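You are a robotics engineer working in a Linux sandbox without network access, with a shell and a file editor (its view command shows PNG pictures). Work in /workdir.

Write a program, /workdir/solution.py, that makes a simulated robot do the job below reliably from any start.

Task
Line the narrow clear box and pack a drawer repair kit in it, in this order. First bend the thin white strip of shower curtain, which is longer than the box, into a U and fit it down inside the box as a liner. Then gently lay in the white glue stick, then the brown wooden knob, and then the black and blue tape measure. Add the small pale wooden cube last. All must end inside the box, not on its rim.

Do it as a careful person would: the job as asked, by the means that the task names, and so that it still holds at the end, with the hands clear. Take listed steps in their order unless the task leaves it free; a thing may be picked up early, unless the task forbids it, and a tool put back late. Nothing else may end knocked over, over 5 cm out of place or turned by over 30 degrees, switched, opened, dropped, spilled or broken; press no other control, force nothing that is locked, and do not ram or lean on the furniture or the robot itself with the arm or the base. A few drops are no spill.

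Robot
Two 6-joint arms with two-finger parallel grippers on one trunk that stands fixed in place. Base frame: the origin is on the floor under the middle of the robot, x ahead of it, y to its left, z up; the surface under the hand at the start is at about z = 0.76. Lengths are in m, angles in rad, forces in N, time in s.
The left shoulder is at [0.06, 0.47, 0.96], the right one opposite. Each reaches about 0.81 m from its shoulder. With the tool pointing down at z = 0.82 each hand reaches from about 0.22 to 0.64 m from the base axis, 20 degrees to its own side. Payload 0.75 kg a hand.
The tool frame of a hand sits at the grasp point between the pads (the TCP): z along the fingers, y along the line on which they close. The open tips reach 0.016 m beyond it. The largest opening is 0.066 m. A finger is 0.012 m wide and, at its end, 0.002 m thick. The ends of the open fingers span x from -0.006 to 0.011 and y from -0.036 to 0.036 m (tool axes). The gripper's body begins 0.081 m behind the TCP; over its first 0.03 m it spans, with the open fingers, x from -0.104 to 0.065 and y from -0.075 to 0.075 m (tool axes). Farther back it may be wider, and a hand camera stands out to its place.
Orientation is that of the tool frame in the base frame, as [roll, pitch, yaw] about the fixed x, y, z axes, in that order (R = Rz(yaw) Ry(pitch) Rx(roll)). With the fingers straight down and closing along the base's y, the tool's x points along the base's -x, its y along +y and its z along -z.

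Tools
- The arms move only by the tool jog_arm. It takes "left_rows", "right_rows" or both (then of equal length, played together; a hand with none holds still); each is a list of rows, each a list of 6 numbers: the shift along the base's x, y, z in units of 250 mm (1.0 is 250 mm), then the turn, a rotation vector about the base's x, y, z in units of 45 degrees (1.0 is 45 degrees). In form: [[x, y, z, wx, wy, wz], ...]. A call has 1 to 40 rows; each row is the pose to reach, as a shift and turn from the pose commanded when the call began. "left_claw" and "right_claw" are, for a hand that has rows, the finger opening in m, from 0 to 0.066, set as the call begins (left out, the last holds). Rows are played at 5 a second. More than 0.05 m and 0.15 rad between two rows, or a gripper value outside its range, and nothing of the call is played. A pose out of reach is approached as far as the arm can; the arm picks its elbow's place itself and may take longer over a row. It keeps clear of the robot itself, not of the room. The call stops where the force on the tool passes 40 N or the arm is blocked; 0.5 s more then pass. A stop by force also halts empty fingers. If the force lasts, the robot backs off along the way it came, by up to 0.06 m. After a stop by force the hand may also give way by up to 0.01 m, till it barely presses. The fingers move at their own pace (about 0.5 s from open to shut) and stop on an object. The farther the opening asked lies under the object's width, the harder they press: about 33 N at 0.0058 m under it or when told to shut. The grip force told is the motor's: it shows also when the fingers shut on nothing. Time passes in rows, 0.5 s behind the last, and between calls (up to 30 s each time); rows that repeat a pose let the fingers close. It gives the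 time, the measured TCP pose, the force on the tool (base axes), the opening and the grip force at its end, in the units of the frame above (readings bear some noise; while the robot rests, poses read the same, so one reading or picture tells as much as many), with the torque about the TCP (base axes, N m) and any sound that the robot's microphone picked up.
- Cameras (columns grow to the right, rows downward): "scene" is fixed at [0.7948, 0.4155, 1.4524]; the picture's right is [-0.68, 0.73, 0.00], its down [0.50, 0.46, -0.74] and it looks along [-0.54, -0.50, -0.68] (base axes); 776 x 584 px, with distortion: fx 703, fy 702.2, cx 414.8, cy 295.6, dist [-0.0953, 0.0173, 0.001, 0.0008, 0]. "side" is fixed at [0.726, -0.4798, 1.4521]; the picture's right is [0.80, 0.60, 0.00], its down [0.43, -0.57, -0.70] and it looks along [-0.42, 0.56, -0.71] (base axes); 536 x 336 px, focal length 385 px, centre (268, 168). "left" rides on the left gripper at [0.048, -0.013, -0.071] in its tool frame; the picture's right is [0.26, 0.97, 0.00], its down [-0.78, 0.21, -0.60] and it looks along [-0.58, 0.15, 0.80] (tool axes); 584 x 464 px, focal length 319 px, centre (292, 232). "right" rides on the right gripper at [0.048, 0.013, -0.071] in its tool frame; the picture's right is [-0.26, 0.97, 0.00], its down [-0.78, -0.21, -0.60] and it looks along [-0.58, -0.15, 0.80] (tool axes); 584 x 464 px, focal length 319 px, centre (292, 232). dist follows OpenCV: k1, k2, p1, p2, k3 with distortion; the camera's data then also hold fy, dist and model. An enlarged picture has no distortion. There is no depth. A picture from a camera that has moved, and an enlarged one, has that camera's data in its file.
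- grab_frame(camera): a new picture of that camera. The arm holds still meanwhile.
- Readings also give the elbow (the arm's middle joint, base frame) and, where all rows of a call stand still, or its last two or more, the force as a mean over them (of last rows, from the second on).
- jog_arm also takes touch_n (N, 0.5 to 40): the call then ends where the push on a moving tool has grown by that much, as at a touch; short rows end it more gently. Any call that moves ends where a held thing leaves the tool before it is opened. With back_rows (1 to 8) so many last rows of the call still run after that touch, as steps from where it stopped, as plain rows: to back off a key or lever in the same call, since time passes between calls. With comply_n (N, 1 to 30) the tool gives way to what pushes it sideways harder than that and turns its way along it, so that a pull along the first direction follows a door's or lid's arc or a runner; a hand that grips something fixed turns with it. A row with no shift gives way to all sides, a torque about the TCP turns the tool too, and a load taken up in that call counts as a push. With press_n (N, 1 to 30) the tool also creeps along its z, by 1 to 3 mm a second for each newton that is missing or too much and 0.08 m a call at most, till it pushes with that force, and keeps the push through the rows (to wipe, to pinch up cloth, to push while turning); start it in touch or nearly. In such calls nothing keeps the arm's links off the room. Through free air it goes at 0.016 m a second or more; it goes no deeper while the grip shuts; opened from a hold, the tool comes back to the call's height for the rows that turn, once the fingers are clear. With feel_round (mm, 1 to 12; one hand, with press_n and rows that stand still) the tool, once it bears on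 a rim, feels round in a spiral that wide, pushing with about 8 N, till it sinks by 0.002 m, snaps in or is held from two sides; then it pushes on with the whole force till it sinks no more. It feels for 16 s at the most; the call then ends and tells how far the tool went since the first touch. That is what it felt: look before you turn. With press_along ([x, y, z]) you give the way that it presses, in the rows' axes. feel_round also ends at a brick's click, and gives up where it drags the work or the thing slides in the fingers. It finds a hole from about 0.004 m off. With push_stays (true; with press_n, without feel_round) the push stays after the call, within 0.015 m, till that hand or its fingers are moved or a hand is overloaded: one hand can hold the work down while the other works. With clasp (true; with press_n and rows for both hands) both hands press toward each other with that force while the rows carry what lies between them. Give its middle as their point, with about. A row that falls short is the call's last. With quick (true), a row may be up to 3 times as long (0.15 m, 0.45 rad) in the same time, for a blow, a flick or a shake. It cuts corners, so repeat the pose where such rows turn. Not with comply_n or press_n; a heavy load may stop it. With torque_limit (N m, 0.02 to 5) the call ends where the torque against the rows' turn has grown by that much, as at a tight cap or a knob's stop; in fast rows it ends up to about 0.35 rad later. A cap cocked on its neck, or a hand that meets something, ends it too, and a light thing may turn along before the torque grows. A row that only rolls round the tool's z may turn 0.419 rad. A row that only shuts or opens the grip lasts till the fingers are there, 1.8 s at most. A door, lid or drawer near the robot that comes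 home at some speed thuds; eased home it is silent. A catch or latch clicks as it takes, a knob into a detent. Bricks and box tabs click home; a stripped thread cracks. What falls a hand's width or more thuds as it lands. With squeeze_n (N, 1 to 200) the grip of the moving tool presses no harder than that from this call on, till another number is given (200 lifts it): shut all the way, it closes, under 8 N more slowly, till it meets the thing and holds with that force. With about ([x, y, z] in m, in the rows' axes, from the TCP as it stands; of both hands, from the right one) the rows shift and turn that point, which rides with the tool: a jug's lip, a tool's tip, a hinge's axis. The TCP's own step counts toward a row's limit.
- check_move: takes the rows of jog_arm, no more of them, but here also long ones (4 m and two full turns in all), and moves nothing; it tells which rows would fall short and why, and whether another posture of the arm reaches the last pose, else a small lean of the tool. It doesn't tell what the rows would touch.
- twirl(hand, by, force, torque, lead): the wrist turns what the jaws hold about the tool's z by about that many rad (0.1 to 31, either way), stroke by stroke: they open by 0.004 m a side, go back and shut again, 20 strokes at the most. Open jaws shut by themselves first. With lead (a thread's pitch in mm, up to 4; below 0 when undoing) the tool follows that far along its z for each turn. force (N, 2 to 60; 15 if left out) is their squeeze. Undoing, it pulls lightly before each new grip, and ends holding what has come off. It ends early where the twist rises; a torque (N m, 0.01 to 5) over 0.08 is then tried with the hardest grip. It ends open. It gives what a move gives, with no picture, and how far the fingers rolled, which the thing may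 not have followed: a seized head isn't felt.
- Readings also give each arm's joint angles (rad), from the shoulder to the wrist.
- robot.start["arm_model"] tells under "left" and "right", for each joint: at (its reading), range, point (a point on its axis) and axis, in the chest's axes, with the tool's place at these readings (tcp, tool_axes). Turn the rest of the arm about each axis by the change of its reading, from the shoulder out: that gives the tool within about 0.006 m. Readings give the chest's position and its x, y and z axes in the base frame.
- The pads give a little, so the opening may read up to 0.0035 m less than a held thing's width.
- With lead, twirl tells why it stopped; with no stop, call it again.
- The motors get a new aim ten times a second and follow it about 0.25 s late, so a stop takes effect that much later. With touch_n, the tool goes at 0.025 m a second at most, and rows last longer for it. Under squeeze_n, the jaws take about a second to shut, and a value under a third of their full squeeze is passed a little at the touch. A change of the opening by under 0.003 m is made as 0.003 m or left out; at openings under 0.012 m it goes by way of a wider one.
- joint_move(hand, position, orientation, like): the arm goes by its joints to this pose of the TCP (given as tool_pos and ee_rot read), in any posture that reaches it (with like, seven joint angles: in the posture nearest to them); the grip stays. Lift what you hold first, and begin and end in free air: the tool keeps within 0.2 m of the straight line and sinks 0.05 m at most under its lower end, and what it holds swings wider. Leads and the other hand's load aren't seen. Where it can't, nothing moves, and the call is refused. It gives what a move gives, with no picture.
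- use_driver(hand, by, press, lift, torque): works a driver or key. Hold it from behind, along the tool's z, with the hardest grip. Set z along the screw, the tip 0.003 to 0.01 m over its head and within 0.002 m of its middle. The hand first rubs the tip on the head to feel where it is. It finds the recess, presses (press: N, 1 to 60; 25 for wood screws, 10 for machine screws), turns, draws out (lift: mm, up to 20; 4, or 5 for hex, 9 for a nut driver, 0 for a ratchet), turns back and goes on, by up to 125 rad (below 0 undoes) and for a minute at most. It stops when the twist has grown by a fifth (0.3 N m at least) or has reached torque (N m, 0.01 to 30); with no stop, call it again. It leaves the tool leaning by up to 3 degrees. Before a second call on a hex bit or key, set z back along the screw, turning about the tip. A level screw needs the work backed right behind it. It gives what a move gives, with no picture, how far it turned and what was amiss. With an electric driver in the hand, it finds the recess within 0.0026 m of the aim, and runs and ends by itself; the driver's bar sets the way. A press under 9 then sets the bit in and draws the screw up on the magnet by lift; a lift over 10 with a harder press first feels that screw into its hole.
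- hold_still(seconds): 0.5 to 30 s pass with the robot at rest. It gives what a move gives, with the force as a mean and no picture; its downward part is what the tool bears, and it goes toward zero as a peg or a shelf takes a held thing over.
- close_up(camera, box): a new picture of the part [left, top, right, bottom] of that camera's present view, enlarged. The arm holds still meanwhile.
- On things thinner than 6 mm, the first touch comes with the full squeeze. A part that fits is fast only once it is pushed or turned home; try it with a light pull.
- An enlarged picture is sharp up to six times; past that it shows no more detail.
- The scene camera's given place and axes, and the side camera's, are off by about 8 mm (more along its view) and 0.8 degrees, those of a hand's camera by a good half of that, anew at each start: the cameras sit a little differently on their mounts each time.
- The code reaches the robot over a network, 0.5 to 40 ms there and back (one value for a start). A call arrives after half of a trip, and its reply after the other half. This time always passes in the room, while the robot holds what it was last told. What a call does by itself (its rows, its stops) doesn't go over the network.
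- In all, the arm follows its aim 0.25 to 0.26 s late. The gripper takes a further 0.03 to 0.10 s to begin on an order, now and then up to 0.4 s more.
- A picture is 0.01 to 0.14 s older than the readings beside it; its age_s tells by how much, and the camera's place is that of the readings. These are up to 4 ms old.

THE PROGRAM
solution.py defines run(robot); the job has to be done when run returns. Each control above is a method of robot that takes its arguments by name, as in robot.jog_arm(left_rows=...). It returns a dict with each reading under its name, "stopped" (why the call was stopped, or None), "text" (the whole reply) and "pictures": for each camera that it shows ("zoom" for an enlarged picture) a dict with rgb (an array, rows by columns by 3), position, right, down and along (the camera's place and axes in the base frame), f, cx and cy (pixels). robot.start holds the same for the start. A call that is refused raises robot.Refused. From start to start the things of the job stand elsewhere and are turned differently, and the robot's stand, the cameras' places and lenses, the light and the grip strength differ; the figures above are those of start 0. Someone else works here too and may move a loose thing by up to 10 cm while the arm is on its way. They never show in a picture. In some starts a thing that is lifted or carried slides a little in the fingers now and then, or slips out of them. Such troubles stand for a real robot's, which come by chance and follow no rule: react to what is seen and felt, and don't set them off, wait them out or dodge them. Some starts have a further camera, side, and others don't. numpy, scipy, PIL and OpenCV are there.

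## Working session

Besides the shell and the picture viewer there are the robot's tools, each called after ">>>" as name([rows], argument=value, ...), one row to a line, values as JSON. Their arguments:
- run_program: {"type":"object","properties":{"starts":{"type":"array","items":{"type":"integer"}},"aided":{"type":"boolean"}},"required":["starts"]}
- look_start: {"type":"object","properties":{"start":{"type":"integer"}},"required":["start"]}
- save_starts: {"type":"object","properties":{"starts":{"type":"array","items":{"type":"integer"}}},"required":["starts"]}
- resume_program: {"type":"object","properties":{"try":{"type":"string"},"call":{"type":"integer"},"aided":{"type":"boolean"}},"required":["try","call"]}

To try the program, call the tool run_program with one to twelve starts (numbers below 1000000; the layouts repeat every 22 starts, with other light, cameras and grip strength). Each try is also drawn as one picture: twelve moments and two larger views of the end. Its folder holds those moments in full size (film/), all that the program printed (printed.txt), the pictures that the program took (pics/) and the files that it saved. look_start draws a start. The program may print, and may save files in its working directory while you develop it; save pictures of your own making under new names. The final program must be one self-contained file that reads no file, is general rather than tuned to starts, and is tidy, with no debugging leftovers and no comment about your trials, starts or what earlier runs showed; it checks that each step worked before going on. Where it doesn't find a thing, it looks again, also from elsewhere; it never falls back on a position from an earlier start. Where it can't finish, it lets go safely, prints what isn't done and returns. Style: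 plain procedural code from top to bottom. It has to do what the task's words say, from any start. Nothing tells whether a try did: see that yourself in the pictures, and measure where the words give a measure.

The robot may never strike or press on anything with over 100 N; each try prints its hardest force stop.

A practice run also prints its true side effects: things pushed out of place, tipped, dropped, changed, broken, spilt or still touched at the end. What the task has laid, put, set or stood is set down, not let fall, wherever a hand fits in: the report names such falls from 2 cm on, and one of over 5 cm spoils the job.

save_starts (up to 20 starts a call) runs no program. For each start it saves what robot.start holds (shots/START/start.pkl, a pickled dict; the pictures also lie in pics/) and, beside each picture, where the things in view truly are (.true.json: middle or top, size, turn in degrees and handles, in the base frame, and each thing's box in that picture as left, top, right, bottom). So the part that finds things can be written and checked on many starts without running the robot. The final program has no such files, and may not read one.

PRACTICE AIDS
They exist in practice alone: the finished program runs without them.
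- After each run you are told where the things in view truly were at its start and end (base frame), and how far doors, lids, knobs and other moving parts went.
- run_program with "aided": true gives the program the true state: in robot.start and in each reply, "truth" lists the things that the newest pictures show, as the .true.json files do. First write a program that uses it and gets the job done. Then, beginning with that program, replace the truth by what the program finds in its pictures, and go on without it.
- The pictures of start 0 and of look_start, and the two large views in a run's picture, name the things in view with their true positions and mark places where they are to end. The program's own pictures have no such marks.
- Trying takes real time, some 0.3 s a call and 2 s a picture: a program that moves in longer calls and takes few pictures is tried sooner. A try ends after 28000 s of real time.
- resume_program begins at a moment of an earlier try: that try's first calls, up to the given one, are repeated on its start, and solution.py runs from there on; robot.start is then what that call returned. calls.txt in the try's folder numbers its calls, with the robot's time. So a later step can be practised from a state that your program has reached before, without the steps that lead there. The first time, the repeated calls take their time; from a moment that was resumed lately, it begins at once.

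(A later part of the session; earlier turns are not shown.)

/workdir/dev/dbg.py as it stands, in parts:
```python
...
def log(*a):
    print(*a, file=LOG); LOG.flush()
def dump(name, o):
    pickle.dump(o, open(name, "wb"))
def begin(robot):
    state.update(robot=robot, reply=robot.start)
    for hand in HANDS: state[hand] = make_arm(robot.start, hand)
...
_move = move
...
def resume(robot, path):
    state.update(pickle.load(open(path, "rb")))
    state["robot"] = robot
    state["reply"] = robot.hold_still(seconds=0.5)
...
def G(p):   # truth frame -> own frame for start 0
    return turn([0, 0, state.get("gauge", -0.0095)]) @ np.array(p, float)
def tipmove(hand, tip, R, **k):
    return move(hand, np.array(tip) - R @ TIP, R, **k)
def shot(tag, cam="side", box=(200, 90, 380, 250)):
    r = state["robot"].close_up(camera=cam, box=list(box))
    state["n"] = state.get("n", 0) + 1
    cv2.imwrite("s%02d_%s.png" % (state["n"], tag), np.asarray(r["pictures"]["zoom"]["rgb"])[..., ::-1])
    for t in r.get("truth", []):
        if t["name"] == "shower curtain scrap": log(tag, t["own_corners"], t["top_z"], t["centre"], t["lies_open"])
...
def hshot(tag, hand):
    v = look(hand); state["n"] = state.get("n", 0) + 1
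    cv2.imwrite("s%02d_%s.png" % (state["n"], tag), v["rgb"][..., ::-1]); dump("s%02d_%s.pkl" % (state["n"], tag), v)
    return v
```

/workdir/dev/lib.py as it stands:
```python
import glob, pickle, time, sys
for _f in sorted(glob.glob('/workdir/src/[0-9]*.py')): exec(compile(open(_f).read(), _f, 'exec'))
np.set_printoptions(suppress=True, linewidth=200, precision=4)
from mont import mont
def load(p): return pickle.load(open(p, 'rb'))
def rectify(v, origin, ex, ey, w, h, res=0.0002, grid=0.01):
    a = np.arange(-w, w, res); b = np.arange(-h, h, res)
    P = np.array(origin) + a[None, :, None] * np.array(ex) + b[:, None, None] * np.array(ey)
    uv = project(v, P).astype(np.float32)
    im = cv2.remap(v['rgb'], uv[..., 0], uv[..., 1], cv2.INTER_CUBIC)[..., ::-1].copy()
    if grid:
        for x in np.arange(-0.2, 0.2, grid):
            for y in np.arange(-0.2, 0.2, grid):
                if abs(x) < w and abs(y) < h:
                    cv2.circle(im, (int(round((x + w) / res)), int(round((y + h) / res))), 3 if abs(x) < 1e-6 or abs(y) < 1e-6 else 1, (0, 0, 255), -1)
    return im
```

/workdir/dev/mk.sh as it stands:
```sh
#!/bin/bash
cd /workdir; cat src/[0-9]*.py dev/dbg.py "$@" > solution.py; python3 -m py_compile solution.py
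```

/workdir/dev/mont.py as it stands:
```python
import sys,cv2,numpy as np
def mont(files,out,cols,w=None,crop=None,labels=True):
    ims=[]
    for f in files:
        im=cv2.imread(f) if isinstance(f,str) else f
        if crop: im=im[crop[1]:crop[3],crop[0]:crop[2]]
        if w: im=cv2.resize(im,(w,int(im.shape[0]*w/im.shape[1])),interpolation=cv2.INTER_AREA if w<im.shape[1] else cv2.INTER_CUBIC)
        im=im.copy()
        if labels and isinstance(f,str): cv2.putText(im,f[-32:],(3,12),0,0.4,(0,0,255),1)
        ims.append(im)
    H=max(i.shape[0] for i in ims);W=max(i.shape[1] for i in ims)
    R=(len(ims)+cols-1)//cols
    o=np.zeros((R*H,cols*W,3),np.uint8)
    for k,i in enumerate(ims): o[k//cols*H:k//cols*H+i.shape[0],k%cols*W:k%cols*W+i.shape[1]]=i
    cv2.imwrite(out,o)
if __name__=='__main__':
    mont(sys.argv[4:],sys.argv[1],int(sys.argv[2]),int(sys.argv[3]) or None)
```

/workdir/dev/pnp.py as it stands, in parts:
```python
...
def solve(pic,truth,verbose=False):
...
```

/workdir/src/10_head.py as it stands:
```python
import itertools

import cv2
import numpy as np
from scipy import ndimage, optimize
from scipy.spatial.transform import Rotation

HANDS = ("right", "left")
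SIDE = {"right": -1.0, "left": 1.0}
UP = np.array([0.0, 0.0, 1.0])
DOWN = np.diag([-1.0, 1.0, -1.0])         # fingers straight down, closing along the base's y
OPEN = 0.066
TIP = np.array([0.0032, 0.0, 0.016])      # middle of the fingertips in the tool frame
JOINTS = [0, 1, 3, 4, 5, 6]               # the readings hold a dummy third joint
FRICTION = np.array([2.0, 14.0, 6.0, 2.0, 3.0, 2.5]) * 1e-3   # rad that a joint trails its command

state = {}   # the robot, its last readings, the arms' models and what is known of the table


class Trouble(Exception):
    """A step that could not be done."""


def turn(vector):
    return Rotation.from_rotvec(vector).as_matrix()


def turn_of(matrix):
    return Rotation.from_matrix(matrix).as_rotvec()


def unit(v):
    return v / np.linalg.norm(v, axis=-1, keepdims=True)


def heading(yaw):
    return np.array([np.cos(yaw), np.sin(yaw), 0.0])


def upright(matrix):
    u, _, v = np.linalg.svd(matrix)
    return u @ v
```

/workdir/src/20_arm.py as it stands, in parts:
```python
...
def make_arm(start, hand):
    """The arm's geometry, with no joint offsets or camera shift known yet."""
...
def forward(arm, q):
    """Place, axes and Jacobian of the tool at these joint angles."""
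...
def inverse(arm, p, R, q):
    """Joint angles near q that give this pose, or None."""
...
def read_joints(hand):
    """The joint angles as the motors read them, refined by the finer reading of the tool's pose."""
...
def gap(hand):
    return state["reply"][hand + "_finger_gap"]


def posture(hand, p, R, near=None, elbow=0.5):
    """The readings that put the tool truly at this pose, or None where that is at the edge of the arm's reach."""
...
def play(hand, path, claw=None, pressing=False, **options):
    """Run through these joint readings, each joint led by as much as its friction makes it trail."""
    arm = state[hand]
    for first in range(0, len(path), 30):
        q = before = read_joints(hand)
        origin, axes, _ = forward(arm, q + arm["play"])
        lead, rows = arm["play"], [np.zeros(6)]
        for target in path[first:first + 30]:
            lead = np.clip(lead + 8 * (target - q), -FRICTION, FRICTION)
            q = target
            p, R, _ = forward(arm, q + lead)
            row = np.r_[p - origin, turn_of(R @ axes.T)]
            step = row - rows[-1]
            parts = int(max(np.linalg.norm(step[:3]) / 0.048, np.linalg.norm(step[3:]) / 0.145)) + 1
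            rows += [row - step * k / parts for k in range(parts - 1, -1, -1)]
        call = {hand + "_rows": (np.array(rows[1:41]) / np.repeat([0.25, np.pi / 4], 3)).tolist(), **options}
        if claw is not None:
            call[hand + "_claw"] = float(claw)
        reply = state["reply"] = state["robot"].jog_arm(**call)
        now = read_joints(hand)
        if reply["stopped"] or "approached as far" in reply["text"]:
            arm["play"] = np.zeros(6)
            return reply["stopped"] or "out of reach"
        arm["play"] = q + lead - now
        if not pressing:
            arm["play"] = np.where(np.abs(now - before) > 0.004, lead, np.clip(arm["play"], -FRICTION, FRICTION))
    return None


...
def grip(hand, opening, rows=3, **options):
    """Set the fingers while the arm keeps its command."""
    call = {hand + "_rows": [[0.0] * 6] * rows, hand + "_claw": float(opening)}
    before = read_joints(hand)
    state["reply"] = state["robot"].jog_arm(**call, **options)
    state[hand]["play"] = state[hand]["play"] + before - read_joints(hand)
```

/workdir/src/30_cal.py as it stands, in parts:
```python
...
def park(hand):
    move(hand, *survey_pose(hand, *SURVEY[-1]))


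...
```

```bash
cd /workdir/runs/011_start0; cut -c1-170 log.txt; python3 ../../dev/mont.py /tmp/m.png 6 320 s[0-9]*.png
```

```text
move right [ 0.2995 -0.0496  0.9354] err [ 3.1  5.9 19.9] [ 1.2  3.9 -0.3] F [8.3, 13.6, -0.7] gap 0.0297 t 114.0 None {'claw': 0.03}
move right [0.28   0.0005 0.8469] err [-1.6 -4.2  5.6] [ 0.3 -0.   0.4] F [-3.5, -9.3, 2.3] gap 0.0297 t 115.3 None {}
move right [0.28   0.0005 0.8069] err [ 0.1  0.3 -0.6] [-0.1 -0.1  0. ] F [-5.2, -11.0, -1.1] gap 0.0297 t 118.2 None {'within': 0.0015, 'step': 0.015}
move right [0.28   0.0005 0.7869] err [-0.  -0.4 -0.9] [ 0.  -0.1  0. ] F [-5.6, -14.4, 2.7] gap 0.0297 t 120.8 None {'within': 0.001, 'step': 0.008}
gap 0.0095
move right [0.28   0.0005 0.8769] err [-0.   2.4 -8.4] [-0.4  0.4 -0.1] F [-1.0, -2.9, -8.2] gap 0.0095 t 124.5 None {'step': 0.02}
held
    glue stick [0.278, 0.002, 0.858] -2.0 90 [0.851, 0.865]
    old wooden knob [0.42, 0.259, 0.773] -31.0 0 [0.76, 0.787]
    tape measure [0.333, 0.239, 0.793] -162.0 1 [0.76, 0.827]
    wooden block [0.459, -0.262, 0.772] -40.0 0 [0.76, 0.784]
    ring box [0.399, -0.009, 0.79] -89.0 0 [0.76, 0.821]
    strip [[0.421, -0.063, 0.813], [0.375, -0.052, 0.804], [0.371, 0.055, 0.816], [0.43, 0.052, 0.814]] 0.816
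move right [ 0.4027 -0.0096  0.8624] err [ 1.2  0.2 -0.1] [ 0.1 -0.3 -0.3] F [-12.4, -21.9, -0.9] gap 0.0095 t 127.9 None {'within': 0.002}
move right [ 0.4097 -0.0095  0.8024] err [-0.4 -0.  -0.9] [-0.1  0.   0.1] F [0.3, 0.9, 5.2] gap 0.0095 t 131.3 None {'within': 0.0015, 'step': 0.012}
move right [ 0.4127 -0.0095  0.7824] err [-1.9 -1.3 -1.9] [-0.2  0.5 -0.1] F [-12.4, -18.7, 3.4] gap 0.0095 t 132.6 None {'step': 0.006}
down
    glue stick [0.413, -0.009, 0.77] 0.0 90 [0.762, 0.778]
    old wooden knob [0.42, 0.259, 0.773] -31.0 0 [0.76, 0.787]
    tape measure [0.333, 0.239, 0.793] -162.0 1 [0.76, 0.827]
    wooden block [0.459, -0.262, 0.772] -40.0 0 [0.76, 0.784]
    ring box [0.399, -0.009, 0.79] -89.0 0 [0.76, 0.821]
    strip [[0.423, -0.059, 0.809], [0.376, -0.053, 0.803], [0.371, 0.055, 0.815], [0.43, 0.052, 0.813]] 0.815
open
    glue stick [0.414, -0.009, 0.77] 1.0 90 [0.763, 0.776]
    old wooden knob [0.42, 0.259, 0.773] -31.0 0 [0.76, 0.787]
    tape measure [0.333, 0.239, 0.793] -162.0 1 [0.76, 0.827]
    wooden block [0.459, -0.262, 0.772] -40.0 0 [0.76, 0.784]
    ring box [0.399, -0.009, 0.79] -89.0 0 [0.76, 0.821]
    strip [[0.424, -0.058, 0.807], [0.376, -0.054, 0.802], [0.371, 0.055, 0.815], [0.43, 0.052, 0.812]] 0.815
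move right [ 0.3868 -0.0097  0.8789] err [ 0.2  1.3 -8.5] [-0.6  0.4  0.3] F [0.0, -2.1, -8.8] gap 0.0154 t 136.6 None {'step': 0.012}
up
    glue stick [0.414, -0.01, 0.77] 2.0 90 [0.763, 0.776]
    old wooden knob [0.42, 0.259, 0.773] -31.0 0 [0.76, 0.787]
    tape measure [0.333, 0.239, 0.793] -162.0 1 [0.76, 0.827]
    wooden block [0.459, -0.262, 0.772] -40.0 0 [0.76, 0.784]
    ring box [0.399, -0.009, 0.79] -89.0 0 [0.76, 0.821]
    strip [[0.424, -0.057, 0.807], [0.377, -0.054, 0.802], [0.371, 0.055, 0.815], [0.43, 0.052, 0.811]] 0.815
move right [ 0.3  -0.36  1.06] err [ 4.6  7.2 18.9] [-1.7 -1.8 -0.5] F [9.6, 5.9, 1.6] gap 0.0154 t 141.1 None {}
move left [0.4224 0.2559 0.9127] err [-5.3  3.  -4.7] [-0.1  1.5 -0.3] F [-13.7, 6.2, 0.4] gap 0.0451 t 144.2 None {'claw': 0.045}
move left [0.4224 0.2559 0.8227] err [-0.7 -0.9 -0.8] [-0.4  0.1  0. ] F [-9.3, 4.5, 3.3] gap 0.0451 t 146.7 None {'within': 0.0015, 'step': 0.015}
move left [0.4224 0.2559 0.7927] err [ 0.4  0.4 -0.2] [ 0.2 -0.1 -0.2] F [4.4, -2.1, 6.8] gap 0.0451 t 148.1 None {'within': 0.001, 'step': 0.008}
gap 0.021
move left [0.4224 0.2559 0.8927] err [-0.1  0.5 -6. ] [0.1 0.8 0.1] F [-0.9, 0.8, -10.4] gap 0.0206 t 151.5 None {'step': 0.02}
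held
    glue stick [0.414, -0.01, 0.77] 2.0 90 [0.763, 0.776]
    old wooden knob [0.421, 0.259, 0.87] -30.0 4 [0.855, 0.885]
    tape measure [0.333, 0.239, 0.793] -162.0 1 [0.76, 0.827]
    wooden block [0.459, -0.262, 0.772] -40.0 0 [0.76, 0.784]
    ring box [0.399, -0.009, 0.79] -89.0 0 [0.76, 0.821]
    strip [[0.424, -0.057, 0.807], [0.377, -0.054, 0.802], [0.371, 0.055, 0.815], [0.43, 0.052, 0.811]] 0.815
move left [0.3926 0.024  0.8777] err [ 0.3 -0.7 -0.2] [ 0.2 -0.5  0.1] F [-15.1, 17.6, -1.1] gap 0.0206 t 155.6 None {'within': 0.002}
move left [0.3926 0.024  0.8177] err [ 0.4 -0.2 -0.2] [-0.1 -0.1 -0.2] F [3.4, -5.8, 5.5] gap 0.0206 t 158.9 None {'within': 0.0015, 'step': 0.012}
move left [0.3926 0.024  0.7977] err [ 0.1 -0.4  1.8] [-0.5 -0.2  0.2] F [2.0, -1.3, 6.9] gap 0.0206 t 160.3 None {'step': 0.006}
down
    glue stick [0.416, -0.01, 0.772] -4.0 89 [0.764, 0.779]
    old wooden knob [0.394, 0.026, 0.781] -30.0 5 [0.765, 0.796]
    tape measure [0.333, 0.239, 0.793] -162.0 1 [0.76, 0.827]
    wooden block [0.459, -0.262, 0.772] -40.0 0 [0.76, 0.784]
    ring box [0.398, -0.008, 0.792] -89.0 2 [0.759, 0.825]
    strip [[0.423, -0.056, 0.81], [0.375, -0.053, 0.804], [0.369, 0.056, 0.815], [0.428, 0.053, 0.813]] 0.815
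open
    glue stick [0.413, -0.005, 0.77] 1.0 90 [0.763, 0.776]
    old wooden knob [0.39, 0.031, 0.778] -27.0 0 [0.764, 0.791]
    tape measure [0.333, 0.239, 0.793] -162.0 1 [0.76, 0.827]
    wooden block [0.459, -0.262, 0.772] -40.0 0 [0.76, 0.784]
    ring box [0.394, -0.003, 0.79] -87.0 0 [0.76, 0.821]
    strip [[0.421, -0.05, 0.807], [0.373, -0.049, 0.803], [0.364, 0.06, 0.815], [0.422, 0.06, 0.811]] 0.815
move left [0.3926 0.024  0.8977] err [ -0.9   1.6 -13.2] [0.9 1.  0.2] F [-1.3, 0.8, -9.7] gap 0.0269 t 164.3 None {'step': 0.012}
up
    glue stick [0.412, -0.003, 0.77] 1.0 90 [0.763, 0.776]
    old wooden knob [0.389, 0.032, 0.778] -27.0 0 [0.764, 0.791]
    tape measure [0.333, 0.239, 0.793] -162.0 1 [0.76, 0.827]
    wooden block [0.459, -0.262, 0.772] -40.0 0 [0.76, 0.784]
    ring box [0.393, -0.001, 0.79] -87.0 0 [0.76, 0.821]
    strip [[0.42, -0.048, 0.807], [0.372, -0.047, 0.803], [0.363, 0.062, 0.815], [0.421, 0.061, 0.811]] 0.815
move left [0.3321 0.2348 0.9334] err [ 1.1 -2.7 13.4] [ 2.9 -0.3 -0.2] F [8.5, -12.2, -1.2] gap 0.0549 t 169.2 None {'claw': 0.055}
move left [0.3321 0.2348 0.8584] err [-0.1  0.7 -0.4] [-0.2 -0.1  0.1] F [-3.7, 2.1, 4.4] gap 0.0549 t 171.6 None {'within': 0.0015, 'step': 0.015}
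move left [0.3321 0.2348 0.8134] err [ 0.4  0.1 -0.6] [ 0.  -0.1 -0.1] F [1.0, -2.4, 6.4] gap 0.0549 t 174.1 None {'within': 0.001, 'step': 0.008}
gap 0.0315
move left [0.3321 0.2348 0.9034] err [-0.7  0.7 -7.1] [0.7 0.9 0.1] F [-1.1, 0.1, -13.3] gap 0.0315 t 177.6 None {'step': 0.02}
held
    glue stick [0.412, -0.003, 0.77] 1.0 90 [0.763, 0.776]
    old wooden knob [0.389, 0.032, 0.778] -27.0 0 [0.764, 0.791]
    tape measure [0.331, 0.239, 0.878] -162.0 1 [0.844, 0.912]
    wooden block [0.459, -0.262, 0.772] -40.0 0 [0.76, 0.784]
    ring box [0.393, -0.001, 0.79] -87.0 0 [0.76, 0.821]
    strip [[0.42, -0.048, 0.807], [0.372, -0.047, 0.803], [0.363, 0.062, 0.815], [0.421, 0.061, 0.811]] 0.815
move left [ 0.392  -0.0306  0.9034] err [ 0.5 -0.2 -0.5] [0.  0.2 0.1] F [13.3, -15.3, -7.2] gap 0.0315 t 184.1 None {'within': 0.002}
move left [ 0.392  -0.0306  0.8384] err [ 0.2  0.1 -2.4] [ 0.2 -0.   0. ] F [10.6, -13.6, -7.4] gap 0.0315 t 190.1 None {'within': 0.0015, 'step': 0.012}
move left [ 0.392  -0.0306  0.8184] err [ 0.5 -1.1 10.2] [-0.8 -0.6 -0.1] F [2.8, -3.1, 4.5] gap 0.0315 t 191.2 None {'step': 0.006}
down
    glue stick [0.414, -0.003, 0.77] 1.0 90 [0.763, 0.776]
    old wooden knob [0.389, 0.032, 0.778] -27.0 0 [0.764, 0.791]
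    tape measure [0.393, -0.031, 0.802] 91.0 1 [0.768, 0.837]
    wooden block [0.459, -0.262, 0.772] -40.0 0 [0.76, 0.784]
    ring box [0.393, -0.001, 0.79] -87.0 0 [0.76, 0.821]
    strip [[0.417, -0.055, 0.783], [0.373, -0.06, 0.77], [0.362, 0.062, 0.814], [0.421, 0.062, 0.812]] 0.814
open
    glue stick [0.415, -0.002, 0.77] 1.0 90 [0.763, 0.776]
    old wooden knob [0.39, 0.032, 0.778] -27.0 0 [0.764, 0.791]
    tape measure [0.394, -0.03, 0.798] 91.0 0 [0.764, 0.831]
    wooden block [0.459, -0.262, 0.772] -40.0 0 [0.76, 0.784]
    ring box [0.393, -0.001, 0.79] -87.0 0 [0.76, 0.821]
    strip [[0.418, -0.054, 0.776], [0.373, -0.06, 0.767], [0.362, 0.062, 0.814], [0.421, 0.062, 0.813]] 0.814
move left [ 0.392  -0.0306  0.9184] err [ 0.7 -2.8 -8.6] [0.  0.7 0.1] F [-1.1, 0.4, -9.0] gap 0.0395 t 195.1 None {'step': 0.012}
up
    glue stick [0.415, -0.002, 0.77] 1.0 90 [0.763, 0.776]
    old wooden knob [0.39, 0.032, 0.778] -27.0 0 [0.764, 0.791]
    tape measure [0.394, -0.03, 0.798] 91.0 0 [0.764, 0.831]
    wooden block [0.459, -0.262, 0.772] -40.0 0 [0.76, 0.784]
    ring box [0.393, -0.001, 0.79] -87.0 0 [0.76, 0.821]
    strip [[0.418, -0.054, 0.776], [0.373, -0.06, 0.767], [0.362, 0.062, 0.814], [0.421, 0.062, 0.813]] 0.814
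move left [0.3  0.36 1.06] err [ 2.1 -3.4 20.6] [ 1.2 -1.1 -0.9] F [11.9, -5.4, 1.6] gap 0.0395 t 199.9 None {}
end
    glue stick [0.415, -0.002, 0.77] 1.0 90 [0.763, 0.776]
    old wooden knob [0.39, 0.032, 0.778] -27.0 0 [0.764, 0.791]
    tape measure [0.394, -0.03, 0.798] 91.0 0 [0.764, 0.831]
    wooden block [0.459, -0.262, 0.772] -40.0 0 [0.76, 0.784]
    ring box [0.393, -0.001, 0.79] -87.0 0 [0.76, 0.821]
    strip [[0.418, -0.054, 0.776], [0.373, -0.06, 0.767], [0.362, 0.062, 0.814], [0.421, 0.062, 0.813]] 0.814
```

View /tmp/m.png

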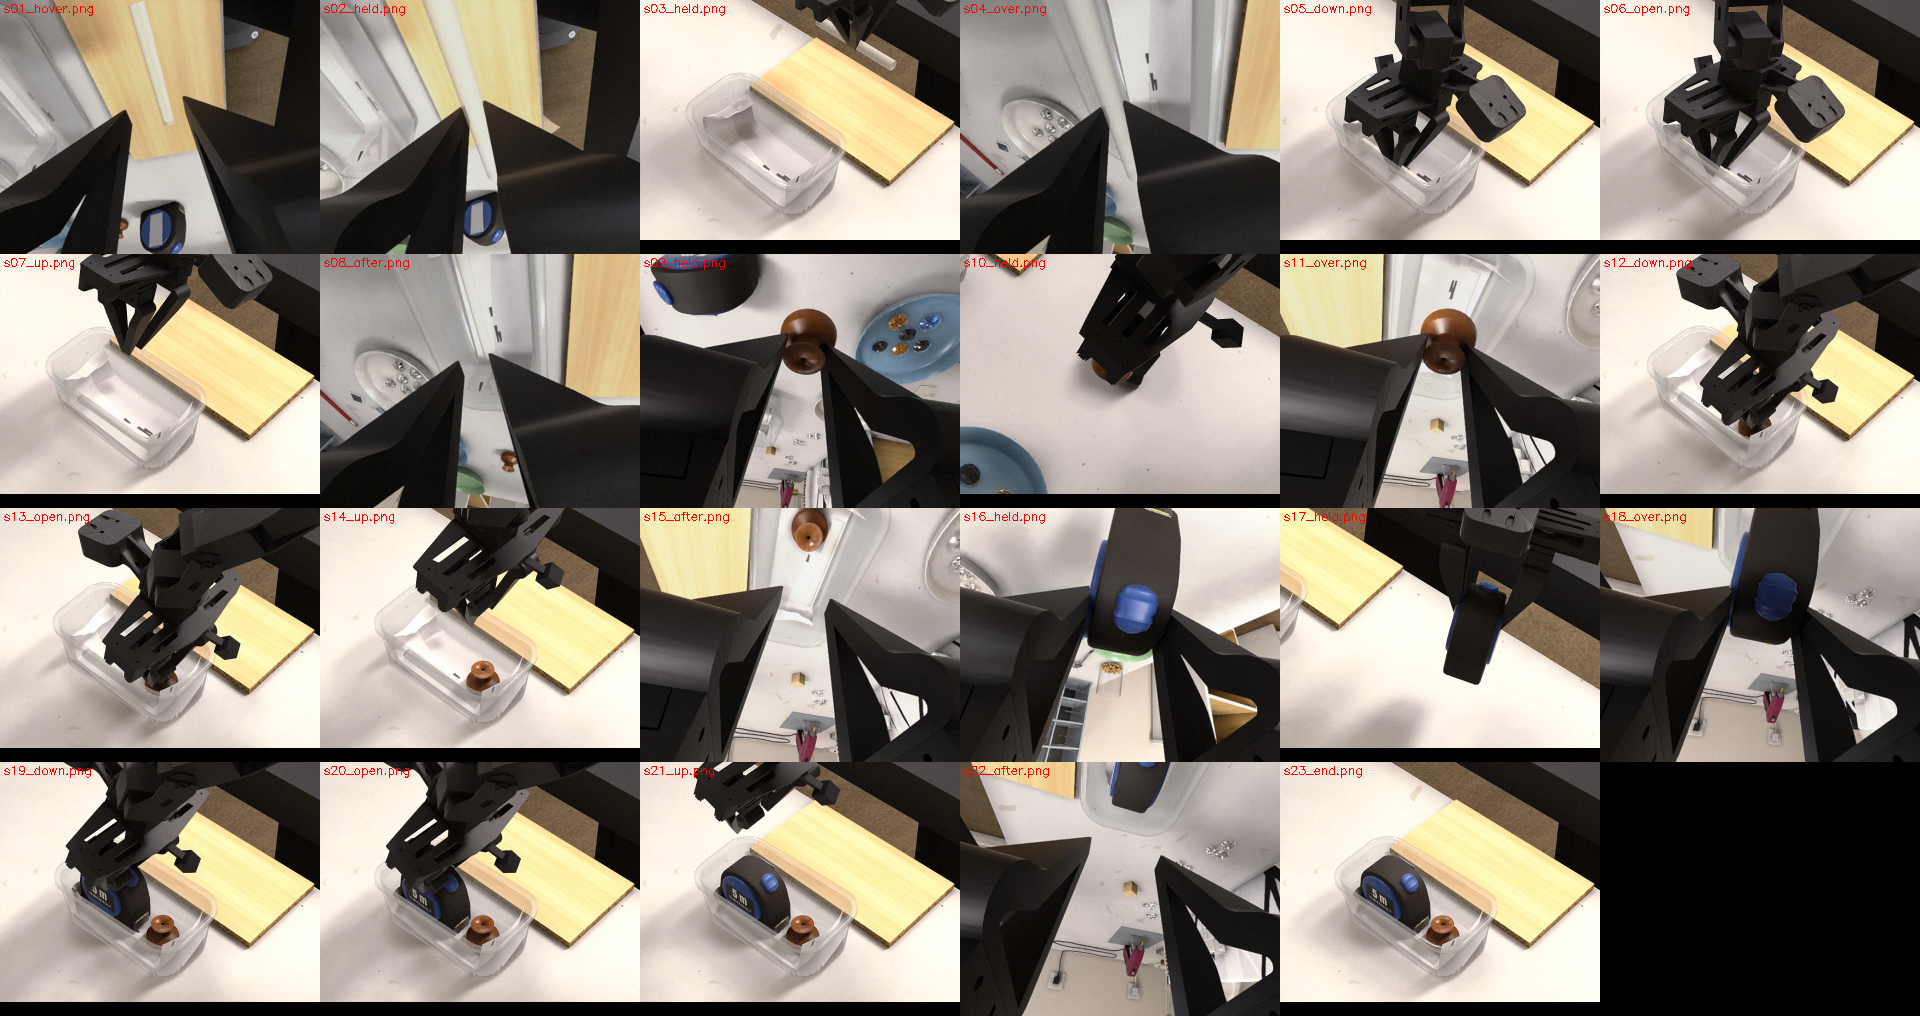

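```bash
cd /workdir; cat dev/fric2.py | head -50; cat > dev/e10.py <<'EOF'
def run(robot):
    begin(robot)
    rng = np.random.default_rng(1); rec = []
    park("left"); park("right")
    for h in HANDS:
        arm = state[h]
        cmd = [None]
        orig = robot.jog_arm
        class W:
            def __getattr__(s, k): return getattr(robot, k)
            def jog_arm(s, **k):
                r = orig(**k); row = np.array(k[h + "_rows"][-1]) * np.repeat([0.25, np.pi / 4], 3)
                prev = np.array(k[h + "_rows"][-2]) * np.repeat([0.25, np.pi / 4], 3) if len(k[h + "_rows"]) > 1 else np.zeros(6)
                before = read_joints(h); state["reply"] = r
                rec.append((h, row, prev, before, read_joints(h), r[h + "_contact_force"], r["stopped"], r["text"][:60]))
                return r
        state["robot"] = W()
        for i in range(14):
            while True:
                p = np.array([rng.uniform(0.28, 0.46), SIDE[h] * rng.uniform(-0.03, 0.35), rng.uniform(0.9, 0.95)])
                R = turn([0, 0, rng.uniform(-1.5, 1.5)]) @ turn([0, -rng.uniform(0, 0.4), 0]) @ DOWN
                if posture(h, p, R) is not None and posture(h, p + 0.05 * UP, R) is not None: break
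            _move(h, p + 0.05 * UP, R)
            _move(h, p, R, step=0.015)
            _move(h, p + 0.05 * UP, R, step=0.02)
        state["robot"] = robot
        park(h)
    dump("rec.pkl", (robot.start["arm_model"], robot.start["chest position"], rec))
EOF
dev/mk.sh dev/e10.py
```

```text
import sys,pickle,numpy as np
from scipy.spatial.transform import Rotation as Rot
from scipy.optimize import least_squares
exec(open('dev/base.py').read());exec(open('dev/kin.py').read())
np.set_printoptions(suppress=True,linewidth=200,precision=1)
def grav(A,q):
    p,R,J=fk(A,q)
    return J[2]-0.08*np.cross(J[3:].T,R[:,2])[:,2]
for d in sys.argv[1:]:
    st,out=pickle.load(open(d+'/cal.pkl','rb'))
    for h in('right','left'):
        A=make_arm(st,h); O=[o for o in out if o['h']==h][1:]
        rows=[];y=[];Vs=[]
        for k,o in enumerate(O):
            q=joints(h,o['st']);p,R,J=fk(A,q);Ji=np.linalg.inv(J)
            B=Ji@np.block([[np.eye(3),np.zeros((3,3))],[np.zeros((3,3)),R]])
            V=q-o['qb']
            rows.append(np.c_[B,-np.diag(np.tanh(V/0.02)),np.diag(grav(A,q))]);y.append(q-o['qc']);Vs.append(V)
        X=np.vstack(rows);y=np.concatenate(y)
        x=np.linalg.lstsq(np.r_[X,np.eye(18)*0.03],np.r_[y,np.zeros(18)],rcond=None)[0]
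        r=(y-X@x).reshape(-1,6)
        print(d,h,'cart',x[:6]*1e3,'fric',x[6:12]*1e3,'grav',x[12:]*1e3,'res',r.std(0)*1e3, 'start rot', Rot.from_matrix(pose(h,st)[1].T@DOWN).as_rotvec()*1e3)
        if d==sys.argv[1] and h=='right':
            for a,b in zip((y-X[:,:6]@x[:6]).reshape(-1,6),Vs): print((a*1e3).round(0),(b*1e3).round(0))
```

>>> run_program(starts=[0,2])

```text
start 0: the program ran to its end; ended at 154 s after 88 calls; force stops 0; side effects: none; picture: runs/012_start0/film.png
truly, at the start (base frame, m): shower curtain scrap middle [0.37, -0.2, 0.761], its own corners [[0.264, -0.178, 0.76], [0.268, -0.238, 0.76], [0.476, -0.222, 0.76], [0.472, -0.162, 0.76]], 100% lying open; ring box top [0.4, 0.0, 0.764], turned -90.0 degrees; glue stick middle [0.28, 0.0, 0.774], turned 0.0 degrees; old wooden knob middle [0.42, 0.259, 0.773], turned -31.0 degrees; tape measure middle [0.333, 0.239, 0.793], turned -162.0 degrees; wooden block middle [0.459, -0.262, 0.772], turned -40.0 degrees; ring box middle [0.4, 0.0, 0.79], turned -90.0 degrees; trial board middle [0.28, 0.0, 0.764], turned -90.0 degrees; gem cluster middle [0.524, -0.178, 0.763], turned -15.0 degrees; gem cluster middle [0.552, -0.116, 0.763], turned -70.0 degrees; clear gem middle [0.528, 0.063, 0.767], turned -137.0 degrees; clear gem middle [0.549, 0.047, 0.767], turned -8.0 degrees; gem cluster middle [0.537, -0.337, 0.763], turned 40.0 degrees; clear gem middle [0.536, 0.088, 0.767], turned 155.0 degrees; white dish middle [0.555, 0.075, 0.773], turned -90.0 degrees; clear gem middle [0.557, 0.071, 0.767], turned -133.0 degrees
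truly, at the end (base frame, m): shower curtain scrap middle [0.37, -0.2, 0.761], its own corners [[0.264, -0.178, 0.76], [0.268, -0.238, 0.76], [0.476, -0.222, 0.76], [0.472, -0.162, 0.76]], 100% lying open; ring box top [0.4, 0.0, 0.764], turned -90.0 degrees; glue stick middle [0.28, 0.0, 0.774], turned 0.0 degrees; old wooden knob middle [0.42, 0.259, 0.773], turned -31.0 degrees; tape measure middle [0.333, 0.239, 0.793], turned -162.0 degrees; wooden block middle [0.459, -0.262, 0.772], turned -40.0 degrees; ring box middle [0.4, 0.0, 0.79], turned -90.0 degrees; green dish middle [0.555, 0.375, 0.773], turned -90.0 degrees; gem cluster middle [0.537, -0.337, 0.763], turned 40.0 degrees; orange gem middle [0.53, 0.242, 0.767], turned 91.0 degrees; black gem middle [0.532, 0.205, 0.767], turned 67.0 degrees; black gem middle [0.552, 0.231, 0.767], turned -136.0 degrees; blue gem middle [0.563, 0.252, 0.767], turned -90.0 degrees; gem cluster middle [0.562, -0.395, 0.763], turned -82.0 degrees; blue dish middle [0.555, 0.225, 0.773], turned -90.0 degrees; orange gem middle [0.559, 0.209, 0.767], turned -83.0 degrees

start 2: the program ran to its end; ended at 152 s after 88 calls; force stops 0; side effects: none; picture: runs/012_start2/film.png
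truly, at the start (base frame, m): shower curtain scrap middle [0.37, -0.2, 0.761], its own corners [[0.264, -0.178, 0.76], [0.268, -0.238, 0.76], [0.476, -0.222, 0.76], [0.472, -0.162, 0.76]], 100% lying open; ring box top [0.407, 0.002, 0.764], turned -97.0 degrees; glue stick middle [0.28, 0.0, 0.774], turned 0.0 degrees; old wooden knob middle [0.307, 0.18, 0.773], turned 177.0 degrees; tape measure middle [0.407, 0.311, 0.793], turned 20.0 degrees; wooden block middle [0.342, -0.266, 0.772], turned 161.0 degrees; ring box middle [0.407, 0.002, 0.79], turned -97.0 degrees; trial board middle [0.28, 0.0, 0.764], turned -90.0 degrees; gem cluster middle [0.524, -0.178, 0.763], turned -15.0 degrees; gem cluster middle [0.552, -0.116, 0.763], turned -70.0 degrees; clear gem middle [0.528, 0.063, 0.767], turned -137.0 degrees; clear gem middle [0.536, 0.088, 0.767], turned 155.0 degrees; black gem middle [0.532, 0.205, 0.767], turned 67.0 degrees; white dish middle [0.555, 0.075, 0.773], turned -90.0 degrees; clear gem middle [0.549, 0.047, 0.767], turned -8.0 degrees; clear gem middle [0.557, 0.071, 0.767], turned -133.0 degrees
truly, at the end (base frame, m): shower curtain scrap middle [0.37, -0.2, 0.761], its own corners [[0.264, -0.178, 0.76], [0.268, -0.238, 0.76], [0.476, -0.222, 0.76], [0.472, -0.162, 0.76]], 100% lying open; ring box top [0.407, 0.002, 0.764], turned -97.0 degrees; glue stick middle [0.28, 0.0, 0.774], turned 0.0 degrees; old wooden knob middle [0.307, 0.18, 0.773], turned 177.0 degrees; tape measure middle [0.407, 0.311, 0.793], turned 20.0 degrees; wooden block middle [0.342, -0.266, 0.772], turned 161.0 degrees; ring box middle [0.407, 0.002, 0.79], turned -97.0 degrees; gem cluster middle [0.537, -0.337, 0.763], turned 40.0 degrees; green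 dish middle [0.555, 0.375, 0.773], turned -90.0 degrees; orange gem middle [0.53, 0.242, 0.767], turned 91.0 degrees; black gem middle [0.532, 0.205, 0.767], turned 67.0 degrees; gem cluster middle [0.562, -0.395, 0.763], turned -82.0 degrees; black gem middle [0.552, 0.231, 0.767], turned -136.0 degrees; blue gem middle [0.563, 0.252, 0.767], turned -90.0 degrees; blue dish middle [0.555, 0.225, 0.773], turned -90.0 degrees; orange gem middle [0.559, 0.209, 0.767], turned -83.0 degrees
truly, parts that move: glue gun switch slides from 0 (shut) to 10 (open) mm: 0 at the start, 0 to 0 on the way, 0 at the end
```

```bash
cd /workdir; cat > /tmp/a.py <<'EOF'
import sys; sys.path.insert(0,'/workdir/dev')
from lib import *
np.set_printoptions(precision=1)
for d in ('012_start0','012_start2'):
    am,ch,rec=load(f'/workdir/runs/{d}/rec.pkl')
    for h in HANDS:
        A=make_arm({'arm_model':am,'chest position':ch},h)
        Rr=[r for r in rec if r[0]==h]
        def offs(x):
            p,R,_=forward(A,Rr[0][3]+x); out=[]
            for r in Rr:
                p=p+r[1][:3]; R=turn(r[1][3:])@R
                out.append(inverse(A,p,R,r[4])-r[4])
            return np.array(out)
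        V=np.array([r[4]-r[3] for r in Rr]); S=np.tanh(V/0.015)
        def grav(q):
            p,R,J=forward(A,q); return J[2]-0.12*np.cross(J[3:].T,R[:,2])[:,2]
        Gv=np.array([grav(r[4]) for r in Rr])
        def res(x):
            return np.r_[(offs(x[:6])-x[6:12]*S-x[12:18]*Gv).ravel()*1e3, x*3]
        x=optimize.least_squares(res,np.zeros(18),loss='soft_l1').x
        print(d,h,'init',x[:6]*1e3,'fric',x[6:12]*1e3,'grav',x[12:]*1e3,'res',res(x)[:-18].reshape(-1,6).std(0))
        if h=='right' and d.endswith('0'):
            for o,v,g,r in zip(offs(x[:6]),V,Gv,Rr): print(o*1e3,(v*1e3).round(0),g[1:3]*100,r[5])
EOF
python3 /tmp/a.py
```

```text
012_start0 right init [ -5.5 -31.5   1.8  -2.   10.4  -5.7] fric [ 3.3 19.   8.9  2.2  5.1  3.2] grav [-0.  54.9  9.2 54.5 -3.  -3.8] res [2.3 9.7 6.2 2.9 5.6 3.4]
[-5.6 -1.6  4.8  6.5 -4.9 -6.6] [   -2.   113.   217.    16.  -616. -1112.] [-33.1 -28.5] [2.0, 1.8, 5.7]
[ 1.2 -4.7  7.7 -0.1 -4.  -1. ] [   0.   77.   93.    9. -184.  -18.] [-33.3 -26.4] [2.8, 0.6, 6.3]
[  1.7 -39.9  -5.6  -2.7   2.3  -0.5] [  6. -63. -99. -20. 170.  34.] [-33.4 -28.4] [0.4, -1.0, -9.0]
[  2.9  -2.5 -11.2  -3.    5.6   8.1] [ 217.   42. -117. -143.  139. 1452.] [-34.9 -28.6] [-11.3, -7.7, -6.5]
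[-6.3 -2.1  6.7  4.1 -6.4 -2.9] [  -8.   53.  112.   22. -181.   -3.] [-34.8 -26.9] [1.2, 2.5, 6.4]
[ -2.3 -37.   -8.    0.6   1.3   2.1] [  -9.  -48. -101.    7.  158.  -12.] [-35.  -28.6] [-1.1, 0.2, -9.9]
[ -0.5  -4.1 -14.5   1.7   3.6  -5.8] [ 121.  284. -371.   40.  -26. -601.] [-44.7 -30.2] [-12.6, -11.5, -4.0]
[ 3.2 -4.7  8.4 -4.6 -9.5  4. ] [   1.   46.   86.  -12. -138.   -5.] [-44.8 -29.1] [3.2, 1.1, 6.1]
[  0.8 -47.6  -6.5   0.1   1.    0.6] [  6. -26. -98.  -9. 141.  12.] [-45.1 -30. ] [0.1, -1.1, -9.3]
[  2.9  -4.  -16.1   0.6   4.1   9.5] [ 339.  494. -886. -150.  574. 2065.] [-54.9 -29. ] [-15.5, -26.7, -9.3]
[ -2.5 -57.9  17.8   1.9 -19.3   3.1] [  -9.  -44.  282.   33. -259.   37.] [-54.6 -29.5] [16.8, 28.1, 2.4]
[ -1.5 -31.9 -17.    0.5   6.1  -2.4] [  -3.  -12. -165.    1.  148.  -26.] [-54.6 -29.6] [-6.2, -10.1, -8.2]
[-3.2 -9.7 -9.   3.5  6.  -7.8] [ -276.  -304.   516.   380.  -465. -2655.] [-50.1 -31.6] [-15.8, -14.3, -6.1]
[  2.5 -15.4   5.8   3.5  -8.8  -0.4] [   6.    3.  209.   13. -255.  -75.] [-49.2 -30.6] [4.5, 3.8, 2.8]
[ -1.3 -47.  -11.8   5.    5.2  -1.9] [   6.  -32. -114.  -31.  129.   64.] [-49.6 -31.8] [-0.3, -1.0, -8.4]
[-3.4 -9.5 -7.7  4.9  5.1  8.4] [ 116.   42.  -62. -659.  481. 2669.] [-47.1 -28.3] [-14.1, -15.7, -4.3]
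[ -2.2 -10.7  12.8  -1.5 -14.6   4.1] [ -11.   11.  166.   25. -210.   86.] [-46.4 -27.4] [2.4, 3.3, 5.2]
[  1.  -44.7 -13.4  -2.4   2.9  -6.1] [  2. -32. -89.  -1. 113. -54.] [-46.6 -28.4] [-0.4, -1.5, -9.2]
[  1.4 -10.2  -6.3   3.9   2.5  -4.6] [  111.   128.  -339.   371.  -137. -1782.] [-52.9 -31.7] [-13.8, -20.3, -7.1]
[  0.9 -38.7   8.7  -3.7 -10.2   2.1] [  15.    2.  201.  -37. -212.   17.] [-52.4 -31.1] [12.4, 16.3, 1.2]
[ -1.4 -47.9  -6.3  -1.9  -0.5   0.6] [  -2.  -21. -142.   -3.  149.   -8.] [-52.7 -31.8] [-1.8, -1.9, -8.7]
[ -3.  -39.8   8.1  -3.6   3.9   7.5] [-309. -501.  730. -342.  -21. 1340.] [-36.8 -29.3] [12.3, 9.6, 0.8]
[ -3.3  -3.3   6.5  -0.2 -10.1  -0.5] [ -17.   43.  142.    7. -191.   64.] [-36.2 -27.4] [1.9, 1.9, 6.3]
[ -0.3 -35.6 -11.8   1.3   0.3  -9.4] [  -3.  -40. -106.   25.  140.  -70.] [-36.6 -29. ] [0.3, -0.7, -9.6]
[  5.2  -4.  -18.7   0.5  10.5   7.6] [ 263.  303. -460.   35.  331.  499.] [-44.8 -28.7] [-10.0, -15.5, -4.5]
[-1.2 -2.7  3.1 -1.4 -4.8  0.8] [   1.   31.  102.   13. -129.   57.] [-44.7 -27.8] [1.2, 3.2, 6.1]
[  1.2 -41.5 -14.2  -3.9   7.   -1.4] [  -5.  -17. -110.    4.  131.  -57.] [-45.  -28.6] [-0.9, -0.6, -8.2]
[ -3.5  -0.5 -14.7   1.1   5.7  -3.1] [ -405.  -231.   353.   357.  -294. -2400.] [-39.2 -29.1] [-14.9, -7.4, -4.9]
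[ 2.6 -4.3  6.7 -4.8 -8.   4.1] [   9.   49.  130.  -24. -217.    2.] [-38.9 -27.4] [2.4, 1.0, 5.7]
[ -0.5 -40.1  -9.5   1.9   4.3   1.3] [  5. -50. -91. -11. 144.  11.] [-39.1 -29. ] [0.4, -0.4, -9.8]
[  7.9 -38.   10.5   1.5   8.   -2.2] [  42. -435.  349.   93.  -20. -196.] [-27.5 -30.5] [11.6, 5.7, 2.4]
[ 6.   0.6  4.3 -2.3 -5.   1. ] [  15.   46.  151.    5. -181.  -21.] [-26.9 -28.5] [2.7, 0.1, 8.5]
[ -1.4 -27.7 -14.1  -5.3   8.5   5.6] [   2.  -42. -128.  -16.  166.   26.] [-27.3 -30.2] [1.8, 1.9, -8.3]
[  2.4   6.1 -30.2  -7.    6.3   2.6] [  553.   840. -1036.  -276.    82.  1096.] [-52.8 -32.1] [-9.3, -20.9, -5.8]
[-1.2 -7.5  5.4 -3.  -6.6  5.2] [  -5.   30.   97.    0. -152.   20.] [-53.2 -31.8] [2.0, 4.3, 6.3]
[  1.5 -51.4  -3.5   1.8  -5.3  -1.5] [   0.  -11. -125.    7.  154.  -26.] [-53.3 -32.1] [4.8, 9.1, -3.1]
[ -4.2 -41.    5.1   7.4  -6.   -9.3] [-120. -330.  489.  134. -272. -391.] [-45.2 -32.3] [10.2, 15.7, 2.4]
[ 2.  -4.4  3.6  0.5 -0.9 -3.1] [   2.   45.  118.  -19. -166.   14.] [-45.1 -30.9] [2.2, 3.2, 5.8]
[  2.  -41.7 -15.1  -2.3   8.3  -1.9] [   2.  -22. -110.    9.  157.  -12.] [-45.5 -32. ] [-0.1, -1.8, -8.7]
[ -3.2 -39.3   5.1   0.1   1.6   2.4] [  23. -143.   86. -223.  381. 1208.] [-39.4 -29.9] [7.5, 12.4, -0.3]
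[-5.6 -8.5 10.1  4.8 -9.2 -0.6] [ -13.   27.  147.    9. -194.   35.] [-38.9 -28.6] [1.4, 2.9, 6.3]
[ -1.2 -41.1 -11.    1.7   7.5  -4.6] [  -7.  -30. -109.   22.  141.  -45.] [-39.2 -29.8] [-0.9, 0.5, -8.6]
012_start0 left init [ -6.3 -10.4  -4.2   1.8  -1.2  -3.7] fric [ 4.7 20.4 10.5  2.9  4.5  4.2] grav [  0.   48.6  26.1  49.9 129.7  -0.6] res [1.8 8.5 6.1 2.8 5.2 3.3]Traceback (most recent call last):
  File "/tmp/a.py", line 21, in <module>
    x=optimize.least_squares(res,np.zeros(18),loss='soft_l1').x
      ~~~~~~~~~~~~~~~~~~~~~~^^^^^^^^^^^^^^^^^^^^^^^^^^^^^^^^^
    return func(*args, **kwargs)
    result = trf(vector_fun.fun, vector_fun.jac, x0, f0, J0, lb, ub, ftol, xtol,
                 gtol, max_nfev, x_scale, loss_function, tr_solver,
                 tr_options.copy(), verbose, callback=callback_wrapped)
    return trf_no_bounds(
        fun, jac, x0, f0, J0, ftol, xtol, gtol, max_nfev, x_scale,
        loss_function, tr_solver, tr_options, verbose, callback=callback)
    f_new = fun(x_new)
    self._update_fun()
    ~~~~~~~~~~~~~~~~^^
    self.f = self.fun_wrapped(xp_copy(self.x))
             ~~~~~~~~~~~~~~~~^^^^^^^^^^^^^^^^^
    return np.atleast_1d(self.fun(x))
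                         ~~~~~~~~^^^
    return self.f(x, *self.args, **self.kwargs)
           ~~~~~~^^^^^^^^^^^^^^^^^^^^^^^^^^^^^^
  File "/tmp/a.py", line 20, in res
    return np.r_[(offs(x[:6])-x[6:12]*S-x[12:18]*Gv).ravel()*1e3, x*3]
                  ~~~~^^^^^^^
  File "/tmp/a.py", line 13, in offs
    out.append(inverse(A,p,R,r[4])-r[4])
               ~~~~~~~~~~~~~~~~~~~^~~~~
TypeError: unsupported operand type(s) for -: 'NoneType' and 'float'
```

```bash
cd /workdir; cat > /tmp/a.py <<'EOF'
import sys; sys.path.insert(0,'/workdir/dev')
from lib import *
np.set_printoptions(precision=1)
for d in ('012_start0','012_start2'):
    am,ch,rec=load(f'/workdir/runs/{d}/rec.pkl')
    for h in HANDS:
        A=make_arm({'arm_model':am,'chest position':ch},h)
        Rr=[r for r in rec if r[0]==h]; out=[]
        for a,b in zip(Rr,Rr[1:]):
            if np.linalg.norm(b[1][3:])<0.1 and b[1][2]>0.03 and a[1][2]<-0.02:
                p0,R0,J=forward(A,b[3]); p1,R1,_=forward(A,b[4])
                e=np.linalg.solve(J,b[1]-np.r_[p1-p0,turn_of(R1@R0.T)])
                g=-(J[2]-0.12*np.cross(J[3:].T,R0[:,2])[:,2])
                out.append(np.r_[g[1]*100,e[[1,2,4]]*500,(a[4]-a[3])[1]*1e3,(b[4]-b[3])[1]*1e3])
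        out=np.array(out); print(d,h); print(out[np.argsort(out[:,0])].T)
EOF
python3 /tmp/a.py
```

```text
012_start0 right
[[ 26.9  33.3  34.8  36.2  38.9  38.9  44.7  44.8  45.1  46.4  49.2  52.4  53.2  54.6]
 [-18.3 -21.4 -21.1 -20.  -20.6 -21.9 -24.  -25.8 -23.2 -22.  -21.8 -11.  -27.9   6.5]
 [ -6.1  -2.2  -3.1  -4.7  -5.1  -2.8  -1.7  -1.   -3.1  -5.3   0.4   3.    5.8  -5.6]
 [  7.7   2.4   3.2   4.8   7.2   5.    3.8   3.1   2.8   6.3   4.2   0.7  -3.6   7.4]
 [ 46.2  77.   52.7  43.2  26.8  48.6  30.6  45.8  45.1  10.9   2.6   1.8  30.2 -43.9]
 [-42.  -63.4 -48.  -40.2 -30.4 -49.9 -16.7 -25.9 -21.8 -32.4 -31.6 -21.4 -10.5 -12.2]]
012_start0 left
[[ 28.1  34.3  35.1  36.7  39.2  41.1  42.7  44.3  45.8  49.   51.8  52.5  54.3  55.2]
 [-20.6 -20.2 -17.1 -16.7 -23.  -22.7 -21.1 -24.  -24.3 -27.3 -23.6 -27.6  -9.9  10.8]
 [ -7.4  -6.   -9.1 -13.6  -3.2  -6.1  -6.9  -2.2  -5.3   1.2   5.9   3.1   8.5  -2.2]
 [  6.5   4.4   5.1  11.2   4.3   4.5   7.3   1.1   5.6   2.3  -0.2  -0.7  -3.9   0.3]
 [112.5  39.   49.8  49.8   9.   28.5  25.2  49.2  15.1  12.8  -1.2  16.6  -5.2  -3.9]
 [-69.6 -47.5 -52.5 -60.1 -13.5 -23.  -24.9 -24.5  -1.2 -16.2  -4.3   1.5  -4.6   6.4]]
012_start2 right
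[[ 27.1  33.2  34.6  36.3  38.8  38.9  44.7  44.7  44.8  46.7  49.3  52.4  53.   54.7]
 [-18.4 -19.3 -21.4 -19.4 -20.4 -18.1 -24.8 -23.8 -22.5 -20.7 -23.7 -23.4 -28.    6.9]
 [  1.9  -4.    1.1  -3.8  -3.5  -4.6   1.9   0.    1.3  -2.3   2.4   5.7   3.5  -4.7]
 [ -1.2   6.4   2.4   3.5   3.9   5.7   2.9   3.7  -2.    1.9   0.3  -3.5   3.    6.9]
 [ 58.9  61.2  37.3  52.4  36.4  34.6  38.5  43.3  39.1  31.2  15.5   3.1  12.5 -42.2]
 [-48.9 -63.9 -40.9 -45.4 -48.1 -36.7  -9.9 -25.  -26.4 -44.3 -28.9  -8.2  -3.4 -19.8]]
012_start2 left
[[ 27.8  34.3  34.9  36.7  39.2  41.1  42.8  43.9  46.   49.   51.8  52.6  54.2  55. ]
 [-21.2 -17.8 -18.7 -17.3 -23.7 -22.4 -22.2 -22.3 -21.6 -24.2 -20.2 -26.1  -4.7   9. ]
 [ -1.1  -4.2  -2.3  -7.6   0.5  -5.2  -4.4  -0.2  -3.7  -2.2  -5.3  -1.5   3.6   8.6]
 [  4.8   6.8   3.8   7.3   4.7   8.    6.8   1.9   7.6   4.7   7.    6.5   1.1  -4.5]
 [ 93.7  36.5  38.1  54.1  10.6  32.9  45.1  25.4  27.2  14.4  -4.9  34.6  -9.1  -9.3]
 [-59.2 -52.4 -42.5 -55.8 -15.7 -29.5 -28.8 -14.2 -13.3 -18.6 -12.4  -8.9  -5.8  27.5]]
```

```bash
cd /workdir; python3 - <<'EOF'
import re
s=open('src/10_head.py').read()
s=s.replace("FRICTION = np.array([2.0, 14.0, 6.0, 2.0, 3.0, 2.5]) * 1e-3   # rad that a joint trails its command\n",
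"FRICTION = np.array([2.5, 8.0, 6.0, 2.0, 3.5, 2.5]) * 1e-3    # rad that a joint trails its command\nSTRAIN = np.array([0.0, 0.028, 0.0, 0.0, 0.0, 0.0])            # and so much more for each metre of reach\n")
open('src/10_head.py','w').write(s)
s=open('src/20_arm.py').read()
s=s.replace("""            lead = np.clip(lead + 8 * (target - q), -FRICTION, FRICTION)
""","""            most = FRICTION + STRAIN * np.linalg.norm((forward(arm, target)[0] - arm["point"][0])[:2])
            lead = np.clip(lead + 8 * (target - q), -most, most)
""").replace("np.clip(arm[\"play\"], -FRICTION, FRICTION)","np.clip(arm[\"play\"], -most, most)")
open('src/20_arm.py','w').write(s)
EOF
cat > dev/e11.py <<'EOF'
def run(robot):
    resume(robot, "/workdir/runs/007_start0/state.pkl")
    h = "right"; T = state["table"]
    a = heading(np.radians(4.3) - 0.0095); c = G([0.37, -0.2, 0]); c[2] = T
    for k, (end, width, margin) in enumerate(VARIANTS):
        spot = c + end * a * (0.104 - margin - width / 2)
        R = turn([0, 0, np.radians(94.3) - 0.0095]) @ DOWN
        tipmove(h, spot + 0.08 * UP, R, claw=width)
        tipmove(h, spot + 0.015 * UP, R, within=0.002)
        tipmove(h, spot - PRESS * UP, R, step=0.005, pressing=True)
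        grip(h, 0.0, 6); log("gap", gap(h))
        hshot("pinch", h)
        tipmove(h, spot + 0.04 * UP - end * 0.008 * a, R, step=0.015)
        shot("lift", box=(150, 180, 280, 300)); hshot("lift", h)
        tipmove(h, spot + 0.012 * UP + end * 0.004 * a, R, step=0.015)
        grip(h, 0.03, 4)
        tipmove(h, spot + 0.08 * UP, R); hshot("left", h); shot("left", box=(150, 180, 280, 300))
VARIANTS = [(-1, 0.024, -0.005), (1, 0.02, 0.003)]; PRESS = 0.005
EOF
dev/mk.sh dev/e11.py
```

```text
(no output)
```

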